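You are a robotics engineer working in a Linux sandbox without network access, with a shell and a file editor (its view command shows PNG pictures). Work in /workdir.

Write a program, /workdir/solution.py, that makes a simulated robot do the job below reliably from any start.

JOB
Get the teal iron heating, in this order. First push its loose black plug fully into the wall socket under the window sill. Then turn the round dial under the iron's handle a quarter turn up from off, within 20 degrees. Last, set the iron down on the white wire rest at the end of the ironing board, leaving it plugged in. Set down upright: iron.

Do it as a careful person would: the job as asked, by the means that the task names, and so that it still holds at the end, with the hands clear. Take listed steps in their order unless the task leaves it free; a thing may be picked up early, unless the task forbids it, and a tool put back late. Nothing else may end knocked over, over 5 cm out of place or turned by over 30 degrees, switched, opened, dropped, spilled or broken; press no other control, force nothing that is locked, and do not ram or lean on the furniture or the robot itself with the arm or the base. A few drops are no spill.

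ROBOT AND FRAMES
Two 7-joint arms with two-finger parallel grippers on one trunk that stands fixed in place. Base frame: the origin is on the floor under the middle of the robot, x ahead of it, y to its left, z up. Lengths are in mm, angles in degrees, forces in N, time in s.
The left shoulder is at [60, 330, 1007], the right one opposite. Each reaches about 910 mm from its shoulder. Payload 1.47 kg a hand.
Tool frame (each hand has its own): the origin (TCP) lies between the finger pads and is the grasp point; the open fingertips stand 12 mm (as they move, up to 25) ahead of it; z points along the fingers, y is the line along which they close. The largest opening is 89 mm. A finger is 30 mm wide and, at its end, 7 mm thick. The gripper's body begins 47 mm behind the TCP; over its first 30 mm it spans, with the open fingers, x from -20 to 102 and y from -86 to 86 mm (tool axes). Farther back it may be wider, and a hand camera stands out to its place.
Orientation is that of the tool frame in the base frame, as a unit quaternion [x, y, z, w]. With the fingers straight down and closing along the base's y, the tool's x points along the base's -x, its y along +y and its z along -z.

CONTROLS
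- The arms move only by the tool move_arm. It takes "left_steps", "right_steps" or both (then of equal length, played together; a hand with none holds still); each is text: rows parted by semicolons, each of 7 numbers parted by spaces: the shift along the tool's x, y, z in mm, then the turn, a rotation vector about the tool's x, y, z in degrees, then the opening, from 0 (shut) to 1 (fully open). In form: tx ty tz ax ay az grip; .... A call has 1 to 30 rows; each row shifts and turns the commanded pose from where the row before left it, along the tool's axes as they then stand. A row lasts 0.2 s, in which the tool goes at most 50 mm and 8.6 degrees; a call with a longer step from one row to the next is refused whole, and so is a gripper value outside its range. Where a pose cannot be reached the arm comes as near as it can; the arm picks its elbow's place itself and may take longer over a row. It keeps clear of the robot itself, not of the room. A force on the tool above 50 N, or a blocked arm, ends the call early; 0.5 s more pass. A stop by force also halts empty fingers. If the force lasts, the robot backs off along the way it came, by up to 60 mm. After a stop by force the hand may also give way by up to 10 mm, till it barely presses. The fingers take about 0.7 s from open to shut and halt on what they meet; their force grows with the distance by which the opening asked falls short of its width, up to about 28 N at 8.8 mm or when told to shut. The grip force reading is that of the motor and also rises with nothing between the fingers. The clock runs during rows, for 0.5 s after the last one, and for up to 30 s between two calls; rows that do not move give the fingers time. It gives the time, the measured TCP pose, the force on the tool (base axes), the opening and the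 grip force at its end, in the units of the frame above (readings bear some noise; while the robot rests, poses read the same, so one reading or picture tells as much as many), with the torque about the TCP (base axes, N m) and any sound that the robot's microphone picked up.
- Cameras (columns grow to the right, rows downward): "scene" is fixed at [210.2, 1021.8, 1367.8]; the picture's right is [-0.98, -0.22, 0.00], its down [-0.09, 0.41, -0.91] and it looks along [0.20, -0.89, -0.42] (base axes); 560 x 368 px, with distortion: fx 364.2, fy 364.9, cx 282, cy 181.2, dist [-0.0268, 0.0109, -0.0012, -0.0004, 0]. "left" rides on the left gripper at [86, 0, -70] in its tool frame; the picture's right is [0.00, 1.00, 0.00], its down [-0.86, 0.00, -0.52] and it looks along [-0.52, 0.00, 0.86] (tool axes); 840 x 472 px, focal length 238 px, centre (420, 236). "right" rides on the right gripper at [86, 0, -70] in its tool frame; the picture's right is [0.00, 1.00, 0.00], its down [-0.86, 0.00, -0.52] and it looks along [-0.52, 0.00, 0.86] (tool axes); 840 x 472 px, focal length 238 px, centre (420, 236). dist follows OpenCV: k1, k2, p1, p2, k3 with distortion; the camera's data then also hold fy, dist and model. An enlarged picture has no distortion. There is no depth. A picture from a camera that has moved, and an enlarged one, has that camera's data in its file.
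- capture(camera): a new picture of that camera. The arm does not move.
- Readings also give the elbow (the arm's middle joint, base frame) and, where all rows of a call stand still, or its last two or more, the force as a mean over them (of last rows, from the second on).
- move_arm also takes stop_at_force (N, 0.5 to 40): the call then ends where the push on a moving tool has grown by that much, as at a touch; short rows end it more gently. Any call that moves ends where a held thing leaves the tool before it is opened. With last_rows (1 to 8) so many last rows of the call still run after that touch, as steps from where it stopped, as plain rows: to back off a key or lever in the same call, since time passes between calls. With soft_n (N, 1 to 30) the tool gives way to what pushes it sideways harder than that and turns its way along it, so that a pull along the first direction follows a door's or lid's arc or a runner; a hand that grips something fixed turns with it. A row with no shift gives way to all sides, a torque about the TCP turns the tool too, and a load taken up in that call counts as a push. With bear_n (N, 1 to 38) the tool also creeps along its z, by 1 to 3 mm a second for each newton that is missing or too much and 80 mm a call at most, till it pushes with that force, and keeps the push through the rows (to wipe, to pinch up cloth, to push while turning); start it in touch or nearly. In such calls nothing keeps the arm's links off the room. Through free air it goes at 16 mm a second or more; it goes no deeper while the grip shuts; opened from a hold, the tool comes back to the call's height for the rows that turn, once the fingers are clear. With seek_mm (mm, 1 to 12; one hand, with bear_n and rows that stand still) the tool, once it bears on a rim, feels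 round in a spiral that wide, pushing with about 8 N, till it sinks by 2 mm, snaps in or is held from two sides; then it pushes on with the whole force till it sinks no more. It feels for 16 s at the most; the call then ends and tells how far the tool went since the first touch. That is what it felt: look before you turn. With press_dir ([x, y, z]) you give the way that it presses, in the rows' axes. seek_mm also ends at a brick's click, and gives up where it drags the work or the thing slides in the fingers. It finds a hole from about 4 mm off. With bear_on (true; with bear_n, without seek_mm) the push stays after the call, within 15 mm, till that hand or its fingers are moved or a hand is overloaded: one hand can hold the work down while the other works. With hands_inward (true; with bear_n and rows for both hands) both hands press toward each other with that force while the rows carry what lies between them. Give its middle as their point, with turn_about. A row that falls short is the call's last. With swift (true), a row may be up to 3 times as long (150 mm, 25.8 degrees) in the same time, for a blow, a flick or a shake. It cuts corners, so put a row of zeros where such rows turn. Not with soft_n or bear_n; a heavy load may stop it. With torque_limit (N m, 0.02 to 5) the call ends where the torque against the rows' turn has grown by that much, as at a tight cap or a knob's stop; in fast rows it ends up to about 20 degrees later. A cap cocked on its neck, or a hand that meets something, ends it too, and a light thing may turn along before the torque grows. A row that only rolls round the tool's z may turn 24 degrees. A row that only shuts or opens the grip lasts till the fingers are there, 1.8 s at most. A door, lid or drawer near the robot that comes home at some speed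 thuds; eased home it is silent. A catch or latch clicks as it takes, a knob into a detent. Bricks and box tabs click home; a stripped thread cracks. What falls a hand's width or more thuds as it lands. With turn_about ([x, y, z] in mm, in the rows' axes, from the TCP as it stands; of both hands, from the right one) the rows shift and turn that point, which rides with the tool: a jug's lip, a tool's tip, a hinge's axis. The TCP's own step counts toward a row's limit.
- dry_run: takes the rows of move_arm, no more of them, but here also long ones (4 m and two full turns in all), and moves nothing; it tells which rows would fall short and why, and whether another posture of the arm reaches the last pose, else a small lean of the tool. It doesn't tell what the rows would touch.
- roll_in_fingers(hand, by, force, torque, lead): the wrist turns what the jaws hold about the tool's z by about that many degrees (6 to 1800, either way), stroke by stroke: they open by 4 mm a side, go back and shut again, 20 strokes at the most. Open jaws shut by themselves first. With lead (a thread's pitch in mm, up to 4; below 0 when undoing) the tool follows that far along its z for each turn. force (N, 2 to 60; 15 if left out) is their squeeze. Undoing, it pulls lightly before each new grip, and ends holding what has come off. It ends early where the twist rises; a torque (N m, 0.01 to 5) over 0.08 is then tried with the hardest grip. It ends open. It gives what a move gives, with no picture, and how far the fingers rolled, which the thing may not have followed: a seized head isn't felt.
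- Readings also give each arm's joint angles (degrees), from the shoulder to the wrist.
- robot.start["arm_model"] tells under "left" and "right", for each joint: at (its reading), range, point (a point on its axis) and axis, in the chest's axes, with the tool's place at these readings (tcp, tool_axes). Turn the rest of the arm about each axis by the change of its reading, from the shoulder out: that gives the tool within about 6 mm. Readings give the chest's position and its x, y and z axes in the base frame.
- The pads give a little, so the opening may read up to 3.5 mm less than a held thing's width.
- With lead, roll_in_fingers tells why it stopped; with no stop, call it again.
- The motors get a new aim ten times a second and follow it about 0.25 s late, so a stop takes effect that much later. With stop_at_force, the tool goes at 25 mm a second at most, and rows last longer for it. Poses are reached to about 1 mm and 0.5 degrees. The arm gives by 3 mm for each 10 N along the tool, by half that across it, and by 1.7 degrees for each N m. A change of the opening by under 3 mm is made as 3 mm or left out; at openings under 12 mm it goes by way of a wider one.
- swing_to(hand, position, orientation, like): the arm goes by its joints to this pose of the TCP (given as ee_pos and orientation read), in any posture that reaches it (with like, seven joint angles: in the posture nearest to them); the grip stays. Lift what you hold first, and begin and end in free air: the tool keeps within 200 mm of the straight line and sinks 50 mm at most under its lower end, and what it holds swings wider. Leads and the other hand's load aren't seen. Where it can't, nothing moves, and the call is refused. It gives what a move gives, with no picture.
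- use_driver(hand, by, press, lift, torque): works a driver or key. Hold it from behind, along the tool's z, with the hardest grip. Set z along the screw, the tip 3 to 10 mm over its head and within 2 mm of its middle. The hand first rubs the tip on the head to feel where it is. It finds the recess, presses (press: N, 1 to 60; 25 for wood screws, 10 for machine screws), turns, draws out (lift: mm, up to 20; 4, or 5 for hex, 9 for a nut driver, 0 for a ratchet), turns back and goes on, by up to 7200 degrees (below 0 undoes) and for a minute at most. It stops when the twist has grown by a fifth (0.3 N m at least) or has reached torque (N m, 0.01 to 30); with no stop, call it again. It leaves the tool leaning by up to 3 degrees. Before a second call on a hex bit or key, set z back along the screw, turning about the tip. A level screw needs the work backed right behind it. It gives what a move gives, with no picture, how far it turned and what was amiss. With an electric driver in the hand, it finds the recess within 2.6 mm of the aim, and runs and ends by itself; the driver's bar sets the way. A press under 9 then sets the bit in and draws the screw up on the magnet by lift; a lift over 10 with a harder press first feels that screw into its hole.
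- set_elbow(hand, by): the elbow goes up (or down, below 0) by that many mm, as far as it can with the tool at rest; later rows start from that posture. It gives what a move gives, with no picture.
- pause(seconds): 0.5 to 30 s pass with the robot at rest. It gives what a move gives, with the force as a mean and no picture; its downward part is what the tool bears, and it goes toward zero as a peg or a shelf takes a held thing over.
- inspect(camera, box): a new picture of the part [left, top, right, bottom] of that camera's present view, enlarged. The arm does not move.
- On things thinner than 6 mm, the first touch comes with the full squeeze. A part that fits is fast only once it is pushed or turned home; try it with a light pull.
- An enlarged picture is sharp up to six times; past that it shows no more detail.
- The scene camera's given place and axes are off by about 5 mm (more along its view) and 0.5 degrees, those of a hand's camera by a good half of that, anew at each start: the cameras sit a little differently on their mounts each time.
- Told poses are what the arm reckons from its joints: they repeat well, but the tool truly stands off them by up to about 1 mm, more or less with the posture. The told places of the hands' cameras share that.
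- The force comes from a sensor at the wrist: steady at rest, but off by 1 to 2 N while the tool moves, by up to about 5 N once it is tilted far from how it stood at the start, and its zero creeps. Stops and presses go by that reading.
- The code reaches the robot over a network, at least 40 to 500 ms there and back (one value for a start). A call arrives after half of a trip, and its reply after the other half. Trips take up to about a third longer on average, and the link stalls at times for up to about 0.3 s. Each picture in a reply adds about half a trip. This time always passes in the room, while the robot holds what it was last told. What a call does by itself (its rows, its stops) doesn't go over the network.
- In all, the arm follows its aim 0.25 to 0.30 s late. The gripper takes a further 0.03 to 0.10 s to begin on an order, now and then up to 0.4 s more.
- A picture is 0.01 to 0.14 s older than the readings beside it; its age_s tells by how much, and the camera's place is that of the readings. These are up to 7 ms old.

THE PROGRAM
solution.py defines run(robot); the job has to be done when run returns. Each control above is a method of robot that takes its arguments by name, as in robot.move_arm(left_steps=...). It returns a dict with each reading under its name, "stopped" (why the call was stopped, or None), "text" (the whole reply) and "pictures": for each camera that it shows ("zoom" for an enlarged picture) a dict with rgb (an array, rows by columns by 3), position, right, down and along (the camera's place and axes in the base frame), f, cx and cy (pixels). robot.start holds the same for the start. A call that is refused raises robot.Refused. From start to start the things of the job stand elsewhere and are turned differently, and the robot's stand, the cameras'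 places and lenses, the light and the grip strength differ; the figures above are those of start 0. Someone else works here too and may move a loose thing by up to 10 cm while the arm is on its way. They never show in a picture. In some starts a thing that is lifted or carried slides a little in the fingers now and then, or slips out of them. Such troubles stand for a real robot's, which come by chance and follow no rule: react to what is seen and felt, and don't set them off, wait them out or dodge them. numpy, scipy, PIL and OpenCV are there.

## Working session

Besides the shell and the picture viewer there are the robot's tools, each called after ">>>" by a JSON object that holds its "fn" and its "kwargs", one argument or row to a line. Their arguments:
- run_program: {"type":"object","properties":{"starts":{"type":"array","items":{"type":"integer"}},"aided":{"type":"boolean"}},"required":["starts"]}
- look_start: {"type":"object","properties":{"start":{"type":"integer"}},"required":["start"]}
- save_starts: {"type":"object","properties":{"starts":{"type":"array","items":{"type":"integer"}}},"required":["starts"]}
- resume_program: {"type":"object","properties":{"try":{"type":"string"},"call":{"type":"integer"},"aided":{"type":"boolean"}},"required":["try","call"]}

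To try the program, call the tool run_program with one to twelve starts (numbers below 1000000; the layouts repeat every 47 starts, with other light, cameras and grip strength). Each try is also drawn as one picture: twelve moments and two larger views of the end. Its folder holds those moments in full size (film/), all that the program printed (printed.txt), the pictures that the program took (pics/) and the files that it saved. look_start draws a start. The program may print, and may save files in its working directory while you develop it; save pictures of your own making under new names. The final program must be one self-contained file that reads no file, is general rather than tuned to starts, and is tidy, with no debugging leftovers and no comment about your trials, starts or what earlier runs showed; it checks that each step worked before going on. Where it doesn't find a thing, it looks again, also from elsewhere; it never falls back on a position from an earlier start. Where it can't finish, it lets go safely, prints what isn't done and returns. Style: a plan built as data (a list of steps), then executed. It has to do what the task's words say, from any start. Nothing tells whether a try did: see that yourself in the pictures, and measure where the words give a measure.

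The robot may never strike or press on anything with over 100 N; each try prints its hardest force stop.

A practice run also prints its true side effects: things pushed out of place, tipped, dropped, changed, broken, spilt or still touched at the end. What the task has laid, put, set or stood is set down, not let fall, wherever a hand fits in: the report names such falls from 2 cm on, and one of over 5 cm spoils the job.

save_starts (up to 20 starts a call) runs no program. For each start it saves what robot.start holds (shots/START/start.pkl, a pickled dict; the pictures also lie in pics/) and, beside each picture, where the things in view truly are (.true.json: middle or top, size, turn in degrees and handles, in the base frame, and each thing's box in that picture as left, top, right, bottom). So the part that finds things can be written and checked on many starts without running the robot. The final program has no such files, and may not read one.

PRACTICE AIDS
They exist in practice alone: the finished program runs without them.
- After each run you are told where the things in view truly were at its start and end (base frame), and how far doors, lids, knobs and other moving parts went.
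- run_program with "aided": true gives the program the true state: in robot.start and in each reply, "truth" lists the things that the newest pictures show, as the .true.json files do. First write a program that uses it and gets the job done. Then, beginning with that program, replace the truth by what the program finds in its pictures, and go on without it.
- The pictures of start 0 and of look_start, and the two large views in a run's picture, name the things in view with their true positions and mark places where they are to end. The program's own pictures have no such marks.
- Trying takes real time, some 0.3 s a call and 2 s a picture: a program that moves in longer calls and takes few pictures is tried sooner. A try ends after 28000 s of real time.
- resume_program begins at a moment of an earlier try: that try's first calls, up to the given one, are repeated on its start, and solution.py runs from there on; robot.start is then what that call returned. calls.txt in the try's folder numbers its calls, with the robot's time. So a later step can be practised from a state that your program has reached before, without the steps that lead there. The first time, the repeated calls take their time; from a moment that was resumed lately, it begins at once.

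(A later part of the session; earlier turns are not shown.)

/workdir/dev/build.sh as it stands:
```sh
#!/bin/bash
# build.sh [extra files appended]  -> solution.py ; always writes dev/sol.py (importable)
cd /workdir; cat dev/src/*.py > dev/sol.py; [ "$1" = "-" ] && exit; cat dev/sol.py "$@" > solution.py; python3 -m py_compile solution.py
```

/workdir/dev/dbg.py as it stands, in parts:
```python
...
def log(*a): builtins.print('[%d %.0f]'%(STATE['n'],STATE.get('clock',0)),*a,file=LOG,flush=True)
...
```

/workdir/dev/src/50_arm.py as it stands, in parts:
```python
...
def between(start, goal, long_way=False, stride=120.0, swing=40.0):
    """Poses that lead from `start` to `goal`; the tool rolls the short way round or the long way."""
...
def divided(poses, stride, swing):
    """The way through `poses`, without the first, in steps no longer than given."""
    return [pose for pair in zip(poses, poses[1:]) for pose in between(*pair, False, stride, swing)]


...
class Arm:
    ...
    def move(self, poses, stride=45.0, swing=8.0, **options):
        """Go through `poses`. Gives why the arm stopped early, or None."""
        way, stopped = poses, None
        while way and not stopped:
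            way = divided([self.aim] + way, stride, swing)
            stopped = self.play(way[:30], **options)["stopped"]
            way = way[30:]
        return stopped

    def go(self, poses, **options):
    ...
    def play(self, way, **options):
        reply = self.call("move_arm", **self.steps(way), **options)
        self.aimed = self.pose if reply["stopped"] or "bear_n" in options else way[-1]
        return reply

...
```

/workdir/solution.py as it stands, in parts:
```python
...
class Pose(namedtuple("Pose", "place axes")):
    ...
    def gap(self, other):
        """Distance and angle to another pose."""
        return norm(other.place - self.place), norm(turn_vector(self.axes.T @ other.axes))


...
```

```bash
            if room.reel is None or min(iron_distance(pose, room.reel + 20 * Z) for pose in divided(way, 15, 6)) > 28:
                ways.append((way, 5 * (lift - CARRY_HEIGHT) + abs(lane - 60) / 10 + 200 * (1 - turned)))
        return sorted(ways, key=lambda entry: entry[1])[:2]

    def rest_iron(self):
        """Carry the iron to the rest or, where only the right hand reaches it, first to the middle of the board."""
        room = self.room
        rest = room.board.of(REST)
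        eyes = ring(rest, heading(-room.board.axes[:, 1]) + np.array([0, -40, 40]), 130, 280)
        views = self.look(self.left, rest, 160, eyes, 1, whole=True)
        board = fit_rest(views, room.board)
        if board is None:
            raise Trouble("the rest was not seen")
        room.board = board
        if self.carry_iron(self.left, self.carry_ways(REST), REST[2]):
            return
        middle = room.board.local([room.board.place[0] + 40, -20, room.level])
        if not self.carry_iron(self.right, [way for turned in (1, 0.7, 0.4) for way in self.carry_ways(middle, turned)], 0):
            raise Trouble("the iron is out of reach")

    def carry_iron(self, arm, ways, depth):
        """Carry the iron along the easiest of `ways` and set it down. False if the arm can manage none."""
        room = self.room
        choices = [(Pose(HANDLE_GRASP, facing_down(camera)), way, cost) for camera in (0, 180) for way, cost in ways]
        arm.asked = 2 * HANDLE_RADIUS + 36
        reached = self.reach_over_iron(arm, [(room.iron @ hold, [pose @ hold for pose in way], cost)
                                             for hold, way, cost in choices])
        if reached is None:
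            return False
        hold, way, _ = choices[reached[0]]
        grasp = reached[1] @ hold
        arm.go([grasp.shifted((arm.pose.place[2] - grasp.place[2]) * Z), grasp], stop_at_force=6)
        arm.grip(0)
        if abs(arm.opening - 2 * HANDLE_RADIUS) > 4:
            raise Trouble("the fingers did not close on the handle")
        unloaded = arm.force[2]
        self.iron_hold = arm, hold, unloaded
        arm.go([grasp.shifted((way[0].place[2] - room.iron.place[2]) * Z)], stride=8)
        arm.go([pose @ hold for pose in way[1:]], stride=20, swing=5)
        self.set_iron_down()
        if abs(room.iron.place[2] - room.level - depth) > 12:
            raise Trouble("the iron did not come down where it should")
        return True

    def set_iron_down(self):
        """Lower the held iron until it bears no more on the fingers, and let it go."""
        arm, hold, unloaded = self.iron_hold
        arm.move([arm.aim.shifted(-75 * Z)], stop_at_force=7)
        arm.stay(10, bear_n=float(np.clip(unloaded - arm.force[2] + 3, 3, 20)))
        self.room.iron = arm.pose @ hold.inverse()
        arm.grip(2 * HANDLE_RADIUS + 30)
        self.iron_hold = None
        arm.go([arm.aim.shifted(90 * Z)], stride=25)

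    # ---- ending

    def hands_are_clear(self):
        return not self.busy

    def park_hands(self):
        for arm in self.arms:
            self.park(arm)

    def let_go(self):
        """Put down what is held and take the hands away from the things."""
        if self.iron_hold and self.iron_hold[0].opening > HANDLE_RADIUS:
            self.set_iron_down()
        if self.plug_hold and self.plug_hold[0].opening > PLUG_WIDTH - 10:
            self.lay_plug()
        if self.iron_hold:
            self.room.iron = self.iron_hold[0].pose @ self.iron_hold[1].inverse()
        self.iron_hold = self.plug_hold = self.dial = None
        for arm in self.busy:
            if self.room.clearance([arm.pose], arm.opening)[0] < 30:
                arm.grip(min(max(arm.opening + 10, 50), FULL_OPENING))
                arm.move([arm.aim.ahead(-100)], stride=20)


E
cat > dev/src/80_plan.py <<'E'
# ---------------------------------------------------------------- the plan

Step = namedtuple("Step", "name is_done action tries")

PLAN = [
    Step("find the board, the iron and the socket", Job.knows_room, Job.survey, 4),
    Step("push the plug fully into the socket", Job.plug_is_home, Job.plug_in, 8),
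    Step("turn the dial a quarter turn", Job.dial_is_set, Job.turn_dial, 5),
    Step("set the iron on the rest", Job.iron_is_resting, Job.rest_iron, 7),
    Step("leave the iron plugged in", Job.plug_is_home, Job.plug_in, 3),
    Step("take the hands clear", Job.hands_are_clear, Job.park_hands, 2),
]


def attempt(job, name, action):
    """Do something; after a trouble, tell of it and let go."""
    try:
        return action(job)
    except (Trouble, job.left.robot.Refused) as trouble:
        print(f"{name}: {trouble}")
        if action is not Job.let_go:
            attempt(job, "let go", Job.let_go)
        raise Trouble from trouble


def execute(job, step):
    for tries_left in range(step.tries, -1, -1):
        try:
            if attempt(job, step.name, step.is_done):
                return True
            if tries_left:
                attempt(job, step.name, step.action)
        except Trouble:
            continue
    return False


def run(robot):
    job = Job(robot)
    for number, step in enumerate(PLAN):
        if not execute(job, step):
            execute(job, PLAN[-1])
            print("Not done:", "; ".join(step.name for step in PLAN[number:-1] or PLAN[-1:]))
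            return
    print("Done: the iron is plugged in, turned up a quarter turn and on its rest.")
E
cat > dev/dbg.py <<'E'


# ================================================================ dev only
import pickle, time, traceback, builtins
LOG=open('log.txt','w'); STATE={'n':0,'truth':{},'views':{},'t0':time.time()}
def log(*a): builtins.print('[%d %.0f]'%(STATE['n'],STATE.get('clock',0)),*a,file=LOG,flush=True)
def print(*a): log('PRINT',*a); builtins.print(*[str(x)[:90] for x in a])
def r1(v):
    if isinstance(v,Pose): return 'P(%s yaw%.1f tilt%.1f)'%(r1(v.place),heading(v.axes[:,0]),np.degrees(np.arccos(np.clip(v.axes[2,2],-1,1))))
    if isinstance(v,(tuple,list)) and not isinstance(v,Pose): return '('+', '.join(str(r1(x)) for x in v[:4])+')'
    if isinstance(v,(View,Arm)): return getattr(v,'side',None) or 'v%d'%v.n
    if v is None or isinstance(v,(bool,str)): return v
    try: return np.round(v,2 if np.size(v)==1 else 1).tolist()
    except Exception: return '?'
_call=Arm.call
def call(self,control,**k):
    r=_call(self,control,**k); STATE['n']+=1; STATE['clock']=self.readings.get('clock',0)
    for t in r.get('truth') or []: STATE['truth'][t['name']]=t
    if control not in('capture','inspect'):
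        opts={a:b for a,b in k.items() if 'steps' not in a and a!='press_dir'}; rows=sum(v.count(';')+1 for a,v in k.items() if 'steps' in a)
        heard=[l for l in r['text'].split('\n') if l.startswith('heard')]
        if rows>1 or opts or r['stopped'] or heard or abs(self.opening-getattr(self,'_w',0))>2:
            log('   ',self.side[0],rows,opts or '',r1(self.pose.place),'J',self.reading('joint angles').round().astype(int).tolist(),'F',r1(self.force),'w',self.opening,heard or '',(r['stopped'] or '')[:100])
        self._w=self.opening
    return r
Arm.call=call
_reaches=Arm.reaches
def reaches(self,p):
    ok=_reaches(self,p); STATE['n']+=1
    if not ok: log('    dry no:',self.robot.dry_run(**self.steps(p[:30]))['text'][:200]); STATE['n']+=1
    return ok
Arm.reaches=reaches
_hv=hand_view
def hand_view(picture,correction,opening):
    v=_hv(picture,correction,opening); v.n=len(STATE['views']); STATE['views'][v.n]=dict(picture={k:x for k,x in picture.items() if k!='rgb'},jpg=cv2.imencode('.png',np.asarray(picture['rgb']))[1],correction=tuple(correction),opening=opening,truth=dict(STATE['truth'])); return v
def plain(x):
    if isinstance(x,View): return ('view',x.n)
    if isinstance(x,Pose): return ('pose',x.place,x.axes)
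    if isinstance(x,(list,tuple)): return [plain(y) for y in x]
    return None if callable(x) else x
CALLS=[]
def watch(name,thing=None):
    f=globals()[name]
    def g(*a,**k):
        t=time.time(); r=f(*a,**k); T=STATE['truth'].get(thing,{})
        extra=''
        if thing=='iron plug' and T:
            p=r if isinstance(r,Pose) else r[0] if r and isinstance(r[0],Pose) else None
            if p is not None and name!='plug_gap': extra='err %s'%r1(p.of([0,0,-9.5])-T['centre'])
        log(' ',name,r1(a[0]),'->',r1(r),extra,'truth' if T else '',*[T[k] for k in('centre','yaw','tilt','now') if k in T],'%.1fs'%(time.time()-t))
        CALLS.append((name,plain(a),plain(r),T)); return r
    globals()[name]=g
for n,t in dict(find_iron='iron',find_board=None,find_reel='red thread reel',fit_rest='ironing board iron rest',socket_places='socket',fit_socket='socket',plug_gap='iron plug',plug_places='iron plug',fit_plug='iron plug',fit_held_plug='iron plug',dial_angle='iron heat dial').items(): watch(n,t)
_fo=fit_outline
def fit_outline(*a,**k):
    r=_fo(*a,**k); who=traceback.extract_stack(limit=2)[0].name
    if who in('pick_plug','reach_over_iron','fit_socket','fit_rest'):
        log('    fit in',who,r1(a[0]),'marks %.2f'%r.marks.mean(),'moved',r1(r.pose.gap(a[2])),r1(r.pose)); CALLS.append((who,plain([a[0],a[2]]),plain(r.pose),{}))
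    return r
def traced(name):
    f=getattr(Job,name)
    def g(self,*a,**k):
        log(name,r1(a[0]) if a else ''); return f(self,*a,**k)
    setattr(Job,name,g)
for n in 'locate_plug pick_plug lay_plug insert_plug push_home press_plug_home locate_iron reach_over_iron carry_iron set_iron_down overview'.split(): traced(n)
_run=run
def run(robot):
    for t in robot.start.get('truth') or []: STATE['truth'][t['name']]=t
    try: _run(robot)
    finally:
        log('real time %.0f'%(time.time()-STATE['t0'])); pickle.dump((STATE['views'],CALLS),open('dbg.pkl','wb'))
E
dev/build.sh dev/dbg.py; python3 - <<'E'
import sys,pickle,time; sys.path.insert(0,'/workdir/dev')
from sol import *
S=pickle.load(open('/workdir/shots/11/start.pkl','rb'))
K=Linkage(S['arm_model']['left'],np.array(S['chest position']))
for q,p in (([27.1, 67.0, -8.0, 46.8, -86.0, 19.7, 101.8],[866.2,-.4,906.6]),([31.9, 20.2, 0.2, 97.2, -6.6, 67.9, 135.6],[533.0, 60.7, 924.1])):
    t,pts,_=K.posed(np.array(q)); print(t.place-p,pts[[3,5]].round())
t0=time.time(); g=K.posed(np.array([27.1, 67.0, -8.0, 46.8, -86.0, 19.7, 101.8]))[0]
for lw in(0,1): print(K.follow(K.at,between(K.tool,g,lw))[0],time.time()-t0)
for dy in(-30,-50,-70,-100): print(dy,[K.follow(K.at,between(K.tool,g.shifted(-100*X),lw)+[g.shifted(dy*Y)])[0] for lw in(0,1)])
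E
```

```text
[-0.28264319 -0.57675377 -0.13194175] [[ 322.  204. 1074.]
 [ 640.   72. 1008.]]
[-0.2232322  -0.03697651 -0.53994631] [[ 188.  250. 1264.]
 [ 475.   70. 1175.]]
inf 0.006678342819213867
9.15769006121859 0.012389898300170898
-30 [inf, np.float64(7.114983378356563)]
-50 [inf, np.float64(9.741528369361196)]
-70 [inf, inf]
-100 [inf, inf]
```

>>> {"fn": "run_program", "kwargs": {
  "starts": [11],
  "aided": true
}}

```text
start 11: the program crashed; ended at 0 s after 0 calls; force stops 0; side effects: none; picture: runs/009_start11/film.png
truly, at the start (base frame, mm): iron plug middle [532.0, 67.0, 899.0], turned 11.0 degrees; socket middle [909.0, 0.0, 900.0], turned -90.0 degrees; iron heat dial middle [494.0, -226.0, 958.0], turned to 0.0 degrees (shut 0.0, open 270.0); iron middle [482.0, -234.0, 955.0], turned 34.0 degrees; ironing board iron rest top [400.0, 479.0, 860.0], turned -90.0 degrees; red thread reel middle [300.0, 220.0, 899.0], turned 180.0 degrees; iron cord middle [276.0, -108.0, 872.0]
truly, at the end (base frame, mm): iron plug middle [532.0, 67.0, 899.0], turned 11.0 degrees; socket middle [909.0, 0.0, 900.0], turned -90.0 degrees; iron heat dial middle [494.0, -226.0, 958.0], turned to 0.0 degrees (shut 0.0, open 270.0); iron middle [482.0, -234.0, 955.0], turned 34.0 degrees; ironing board iron rest top [400.0, 479.0, 860.0], turned -90.0 degrees; red thread reel middle [300.0, 220.0, 899.0], turned 180.0 degrees; iron cord middle [276.0, -108.0, 872.0]
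truly, parts that move: iron heat dial turns from 0 (shut) to 270 (open) degrees: 0 at the start, 0 to 0 on the way, 0 at the end
Traceback (most recent call last):
  File "solution.py", line 1511, in run
    try: _run(robot)
         ~~~~^^^^^^^
  File "solution.py", line 1438, in run
    if not execute(job, step):
           ~~~~~~~^^^^^^^^^^^
  File "solution.py", line 1429, in execute
    attempt(job, step.name, step.action)
    ~~~~~~~^^^^^^^^^^^^^^^^^^^^^^^^^^^^^
  File "solution.py", line 1415, in attempt
    return action(job)
  File "solution.py", line 1057, in survey
    for guess in socket_places(self.look(arm, target, 100, eyes, 2, whole=True), room.board):
                               ~~~~~~~~~^^^^^^^^^^^^^^^^^^^^^^^^^^^^^^^^^^^^^^^
  File "solution.py", line 1013, in look
    self.use(arm)
    ~~~~~~~~^^^^^
  File "solution.py", line 1005, in use
    self.park(self.left if arm is self.right else self.right)
    ~~~~~~~~~^^^^^^^^^^^^^^^^^^^^^^^^^^^^^^^^^^^^^^^^^^^^^^^^
  File "solution.py", line 1000, in park
    self.raise_to(arm, arm.shoulder * [1, 1.3, 1] + [240, 0, 240])
    ~~~~~~~~~~~~~^^^^^^^^^^^^^^^^^^^^^^^^^^^^^^^^^^^^^^^^^^^^^^^^^
  File "solution.py", line 994, in raise_to
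    if self.room.travel(arm, choices) is None:
       ~~~~~~~~~~~~~~~~^^^^^^^^^^^^^^
  File "solution.py", line 924, in travel
    for cost, way in self.ways(arm, goal, then)]
                     ~~~~~~~~~^^^^^^^^^^^^^^^^^
  File "solution.py", line 912, in ways
    way = [up] * (up.gap(start)[0] > 1) + between(up, over, long_way) + [goal] * (over.gap(goal)[0] > 1)
          ~~~~~^~~~~~~~~~~~~~~~~~~~~~~~
TypeError: can't multiply sequence by non-int of type 'numpy.bool'
```

```bash
cd /workdir; python3 - <<'E'
p='/workdir/dev/src/60_room.py'; s=open(p).read()
s=s.replace('''                way = [up] * (up.gap(start)[0] > 1) + between(up, over, long_way) + [goal] * (over.gap(goal)[0] > 1)
''','''                way = [up, *between(up, over, long_way), goal]
''')
open(p,'w').write(s)
p='/workdir/dev/src/50_arm.py'; s=open(p).read()
s=s.replace('''    return [pose for pair in zip(poses, poses[1:]) for pose in between(*pair, False, stride, swing)]''','''    return [pose for start, goal in zip(poses, poses[1:]) if max(start.gap(goal)) > 0.01
            for pose in between(start, goal, False, stride, swing)]''')
s=s.replace('''        way, stopped = poses, None
        while way and not stopped:
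            way = divided([self.aim] + way, stride, swing)
            stopped = self.play(way[:30], **options)["stopped"]
            way = way[30:]
        return stopped
''','''        way, stopped = divided([self.aim] + poses, stride, swing), None
        while way and not stopped:
            stopped = self.play(way[:30], **options)["stopped"]
            way = divided([self.aim] + way[30:], 49, 8.5)
        return stopped
''')
open(p,'w').write(s)
E
dev/build.sh dev/dbg.py; python3 -m pyflakes solution.py 2>/dev/null | head
```

```text
(no output)
```

>>> {"fn": "run_program", "kwargs": {
  "starts": [11],
  "aided": true
}}

```text
start 11: the program crashed; ended at 140 s after 83 calls; force stops 0; side effects: none; picture: runs/010_start11/film.png
truly, at the start (base frame, mm): iron plug middle [532.0, 67.0, 899.0], turned 11.0 degrees; socket middle [909.0, 0.0, 900.0], turned -90.0 degrees; iron heat dial middle [494.0, -226.0, 958.0], turned to 0.0 degrees (shut 0.0, open 270.0); iron middle [482.0, -234.0, 955.0], turned 34.0 degrees; ironing board iron rest top [400.0, 479.0, 860.0], turned -90.0 degrees; red thread reel middle [300.0, 220.0, 899.0], turned 180.0 degrees; iron cord middle [276.0, -108.0, 872.0]
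truly, at the end (base frame, mm): iron plug middle [365.0, -29.0, 902.0], turned -173.0 degrees; socket middle [909.0, 0.0, 900.0], turned -90.0 degrees; iron heat dial middle [491.0, -223.0, 958.0], turned to 0.0 degrees (shut 0.0, open 270.0); iron middle [478.0, -232.0, 955.0], turned 34.0 degrees; ironing board iron rest top [388.0, 480.0, 860.0], turned -89.0 degrees; red thread reel middle [291.0, 220.0, 899.0], turned -179.0 degrees; fuse box lid middle [450.0, -791.0, 1394.0], turned to -0.0 degrees (shut 0.0, open 115.0)
truly, parts that move: iron heat dial turns from 0 (shut) to 270 (open) degrees: 0 at the start, 0 to 0 on the way, 0 at the end; fuse box lid turns from 0 (shut) to 115 (open) degrees: -0 at the start, -0 to -0 on the way, -0 at the end; thread wax drawer slides from 0 (shut) to 120 (open) mm: 0 at the start, 0 to 0 on the way, 0 at the end; thimble drawer slides from 0 (shut) to 120 (open) mm: 0 at the start, 0 to 0 on the way, 0 at the end
push the plug fully into the socket: the plug has shifted too far in the fingers
push the plug fully into the socket: the plug lies out of reach
Traceback (most recent call last):
  File "solution.py", line 1511, in run
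    try: _run(robot)
         ~~~~^^^^^^^
  File "solution.py", line 1438, in run
    if not execute(job, step):
           ~~~~~~~^^^^^^^^^^^
  File "solution.py", line 1426, in execute
    if attempt(job, step.name, step.is_done):
       ~~~~~~~^^^^^^^^^^^^^^^^^^^^^^^^^^^^^^
  File "solution.py", line 1415, in attempt
    return action(job)
  File "solution.py", line 1068, in plug_is_home
    views = self.look(self.left, socket.place, 60, eyes, 2)
  File "solution.py", line 1013, in look
    self.use(arm)
    ~~~~~~~~^^^^^
  File "solution.py", line 1005, in use
    self.park(self.left if arm is self.right else self.right)
    ~~~~~~~~~^^^^^^^^^^^^^^^^^^^^^^^^^^^^^^^^^^^^^^^^^^^^^^^^
  File "solution.py", line 1000, in park
    self.raise_to(arm, arm.shoulder * [1, 1.3, 1] + [240, 0, 240])
    ~~~~~~~~~~~~~^^^^^^^^^^^^^^^^^^^^^^^^^^^^^^^^^^^^^^^^^^^^^^^^^
  File "solution.py", line 994, in raise_to
    if self.room.travel(arm, choices) is None:
       ~~~~~~~~~~~~~~~~^^^^^^^^^^^^^^
  File "solution.py", line 924, in travel
    for cost, way in self.ways(arm, goal, then)]
                     ~~~~~~~~~^^^^^^^^^^^^^^^^^
  File "solution.py", line 913, in ways
    if self.clearance(divided([start] + way, 25, 10), opening).min() < needed:
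       ~~~~~~~~~~~~~~^^^^^^^^^^^^^^^^^^^^^^^^^^^^^^^^^^^^^^^^^
  File "solution.py", line 897, in clearance
    gaps = (self.distance(np.array([pose.of(centres) for pose in poses])) - radii).min(1)
            ~~~~~~~~~~~~~^^^^^^^^^^^^^^^^^^^^^^^^^^^^^^^^^^^^^^^^^^^^^^^^
  File "solution.py", line 884, in distance
    over = self.board.local(points)
  File "solution.py", line 33, in local
    return (np.asarray(points, float) - self.place) @ self.axes
            ~~~~~~~~~~~~~~~~~~~~~~~~~~^~~~~~~~~~~~
ValueError: operands could not be broadcast together with shapes (0,) (3,)
```

```bash
cd /workdir; cut -c1-230 runs/010_start11/log.txt
```

```text
[0 0] overview 
[0 0]   find_iron (v0, v1) -> P([487.9, -237.9, 871.1] yaw33.6 tilt0.0)  truth [482.0, -234.0, 955.0] 34.0 0 0.4s
[0 0]   find_board (v0, v1) -> P([401.2, -81.2, 880.4] yaw-0.1 tilt0.0)   1.0s
[0 0]   find_iron (v0, v1) -> P([484.4, -235.4, 876.7] yaw34.3 tilt0.0)  truth [482.0, -234.0, 955.0] 34.0 0 0.4s
[0 0]   find_reel (v0, v1) -> [300.3, 221.2, 880.5]  truth [300.0, 220.0, 899.0] 180.0 0 0.0s
[2 5]     r 9  [300.4, -428.9, 1247.1] J [32, -37, -26, 95, -17, 118, -132] F [0.0, 0.0, 0.2] w 88.8  
[4 10]     l 12  [633.7, 159.5, 1092.3] J [30, 7, -15, 96, 5, 56, -154] F [0.6, -0.3, 0.1] w 88.8  
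[8 16]     l 4  [614.0, 10.4, 1089.6] J [44, 21, -12, 76, -10, 68, -102] F [1.1, 0.1, -0.2] w 88.8  
[10 18]   socket_places (v2, v3) -> (P([894.3, -0.3, 899.5] yaw-90.1 tilt90.0))  truth [909.0, 0.0, 900.0] -90.0 90 0.4s
[12 21]     fit in fit_socket (v4) marks 0.48 moved (0.35, 0.08) P([894.2, -0.6, 899.7] yaw-90.0 tilt90.0)
[12 21]   fit_socket (v4) -> P([894.2, -0.6, 899.7] yaw-90.0 tilt90.0)  truth [909.0, 0.0, 900.0] -90.0 90 0.0s
[14 25]     l 6  [768.4, 172.0, 1012.6] J [16, 42, -9, 55, 14, 68, -136] F [0.3, -0.5, -0.1] w 88.8  
[18 30]     l 5  [707.5, 73.0, 1010.9] J [37, 37, -21, 65, 7, 66, -88] F [0.7, -0.4, -0.4] w 88.8  
[20 32]     fit in fit_socket (v5, v6) marks 0.52 moved (2.22, 0.04) P([896.4, -0.1, 899.7] yaw-90.0 tilt90.0)
[20 32]   fit_socket (v5, v6) -> P([896.4, -0.1, 899.7] yaw-90.0 tilt90.0)  truth [909.0, 0.0, 900.0] -90.0 90 0.0s
[20 32] locate_plug 
[20 32] overview 
[20 32]   plug_places (v0, v1) -> ([521.5, 62.6, 905.5], [378.1, 406.9, 905.5], [450.1, 410.7, 905.5])  truth [532.0, 67.0, 899.0] 11.0 28 0.1s
[22 36]     l 9  [398.2, 25.2, 1072.1] J [55, -5, -12, 105, -2, 80, -62] F [0.1, -0.2, 0.1] w 88.8  
[26 40]     l 6  [423.2, 213.2, 1071.3] J [52, -23, -28, 120, -10, 80, -112] F [0.0, -0.1, 0.1] w 88.8  
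[30 48]     l 20  [469.1, 233.9, 1071.1] J [30, -12, -15, 112, -2, 80, 25] F [0.3, -0.1, 0.1] w 88.8  
[32 50]   fit_plug (v7, v8, v9) -> (P([533.0, 62.4, 905.7] yaw11.0 tilt27.5), 0.89) err [0.2, -0.3, -1.7] truth [532.0, 67.0, 899.0] 11.0 28 1.2s
[32 50] pick_plug left
[34 56]     l 12  [535.0, 53.7, 980.3] J [41, 20, -10, 89, -2, 77, 133] F [0.6, 0.2, 0.2] w 48.8  
[36 57]     fit in pick_plug (v10) marks 0.94 moved (0.97, 0.44) P([533.1, 62.9, 906.5] yaw10.8 tilt27.9)
[37 61]     l 2 {'stop_at_force': 8} [532.9, 60.8, 926.7] J [41, 21, -10, 96, -2, 69, 132] F [0.7, -0.2, 0.0] w 48.8  
[38 63]     l 1  [532.7, 61.1, 926.9] J [41, 21, -10, 96, -2, 69, 132] F [0.9, 0.0, 0.3] w 36.0  
[39 64]     l 3  [532.1, 61.3, 987.1] J [41, 18, -10, 89, -2, 78, 132] F [0.4, -0.1, -0.8] w 36.0  
[41 66]   fit_held_plug v11 -> P([532.0, 63.0, 967.1] yaw10.7 tilt28.4) err [0.1, 0.4, -0.3] truth [531.0, 67.0, 959.0] 11.0 28 0.0s
[41 66] insert_plug 
[43 71]     l 15  [745.0, 0.1, 957.6] J [54, 41, -35, 87, -99, 15, 131] F [2.5, -1.6, -0.1] w 36.0  
[44 73]     l 3  [801.0, 0.0, 908.6] J [45, 54, -32, 71, -94, 13, 128] F [2.6, -1.6, -0.4] w 36.0  
[46 75]   fit_held_plug v12 -> P([814.5, -0.3, 900.9] yaw-90.1 tilt75.8) err [-4.3, -0.3, 4.5] truth [828.0, 0.0, 894.0] -90.0 82 1.0s
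[46 75]     fit in fit_socket (v12) marks 0.47 moved (0.75, 0.01) P([896.9, -0.3, 900.1] yaw-90.0 tilt90.0)
[46 75]   fit_socket (v12) -> P([896.9, -0.3, 900.1] yaw-90.0 tilt90.0)  truth [909.0, 0.0, 900.0] -90.0 90 0.0s
[46 75] PRINT push the plug fully into the socket: the plug has shifted too far in the fingers
[46 75] lay_plug 
[48 82]     l 16  [385.1, 1.3, 958.1] J [59, -10, -6, 134, -29, 44, 71] F [3.4, -0.5, 1.2] w 36.0  
[49 84]     l 1 {'stop_at_force': 3} [385.7, 0.1, 957.9] J [58, -10, -6, 134, -30, 44, 72] F [2.3, -0.9, 1.7] w 36.0  stopped in row 1 (left hand): the force on the tool changed by as much as was asked; the commanded p
[50 86]     l 1  [385.5, 1.1, 956.6] J [58, -9, -6, 134, -29, 44, 71] F [1.3, -0.3, -0.2] w 49.9  
[51 87]     l 3  [365.4, 0.9, 1003.1] J [60, -15, -4, 131, -26, 53, 69] F [1.4, -0.4, 0.0] w 49.9  
[53 91]     l 12  [686.7, 37.4, 1009.0] J [37, 32, -19, 72, 15, 60, 95] F [0.8, -0.2, 0.0] w 88.8  
[57 100]     l 25  [710.2, 71.1, 1009.7] J [18, 36, 9, 64, -13, 67, -79] F [1.2, -0.3, -0.1] w 88.8  
[59 102]     fit in fit_socket (v13, v14) marks 0.53 moved (1.03, 0.0) P([897.3, -0.1, 899.2] yaw-90.0 tilt90.0)
[59 102]   fit_socket (v13, v14) -> P([897.3, -0.1, 899.2] yaw-90.0 tilt90.0)  truth [909.0, 0.0, 900.0] -90.0 90 0.0s
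[59 102] locate_plug 
[59 102] overview 
[61 106]     l 12  [419.1, 218.2, 1248.8] J [6, -9, 10, 79, 2, 110, -149] F [0.7, 0.1, -0.3] w 88.8  
[63 110]     r 6  [420.2, -221.2, 1251.6] J [46, -10, -24, 78, -4, 111, -144] F [0.3, 0.1, 0.1] w 88.8  
[67 114]   plug_places (v15, v16) -> ([361.3, -21.1, 905.4], [248.6, -432.9, 905.4], [438.1, 438.7, 905.5])  truth [365.0, -29.0, 902.0] -173.0 90 0.1s
[69 117]     r 6  [300.3, -428.8, 1246.9] J [32, -37, -26, 96, -17, 117, -132] F [1.0, -0.1, 0.3] w 88.8  
[71 121]     l 12  [265.1, -58.3, 1069.8] J [20, -10, 39, 108, 6, 80, -102] F [0.6, -0.2, 0.0] w 88.8  
[75 126]     l 6  [318.5, 152.5, 1070.0] J [17, -34, 12, 130, 7, 83, -133] F [0.5, -0.3, -0.3] w 88.8  
[79 134]     l 20  [369.1, 156.6, 1070.6] J [-23, -33, 38, 122, 21, 85, 0] F [0.7, -0.1, -0.1] w 88.8  
[81 135]   fit_plug (v17, v18, v19) -> (P([363.5, -19.6, 900.9] yaw-172.7 tilt90.2), 0.86) err [-0.5, 0.0, -1.0] truth [365.0, -29.0, 902.0] -173.0 90 1.0s
[81 135] pick_plug left
[81 135] pick_plug left
[81 135] pick_plug right
[83 140]     l 9  [299.4, 428.2, 1246.4] J [-28, -30, 3, 97, 2, 113, -25] F [0.6, -0.1, 0.0] w 88.8  
[83 140] PRINT push the plug fully into the socket: the plug lies out of reach
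[83 140] real time 302
```

View /workdir/runs/010_start11/film.png

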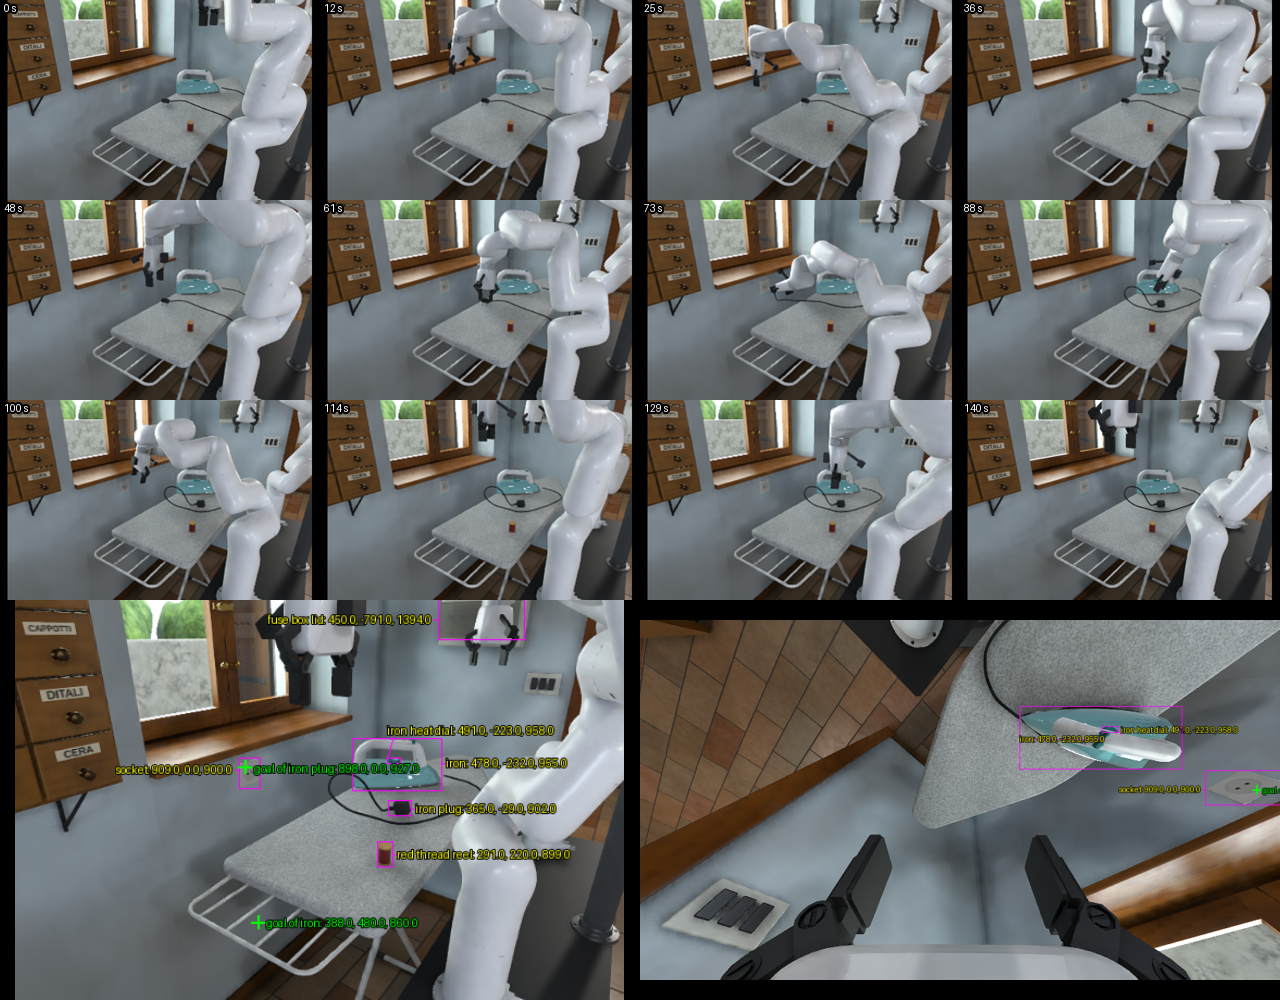

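```bash
cd /workdir; wc -l dev/src/*; ls runs | tail
```

```text
  100 dev/src/10_geom.py
  185 dev/src/20_view.py
   55 dev/src/30_gripper.py
  344 dev/src/40_find.py
  164 dev/src/50_arm.py
   95 dev/src/60_room.py
  454 dev/src/70_job.py
   45 dev/src/80_plan.py
 1442 total
004_start6
004_start7
004_start8
004_start9
005_start6
006_start11
007_start11
008_start11
009_start11
010_start11
```

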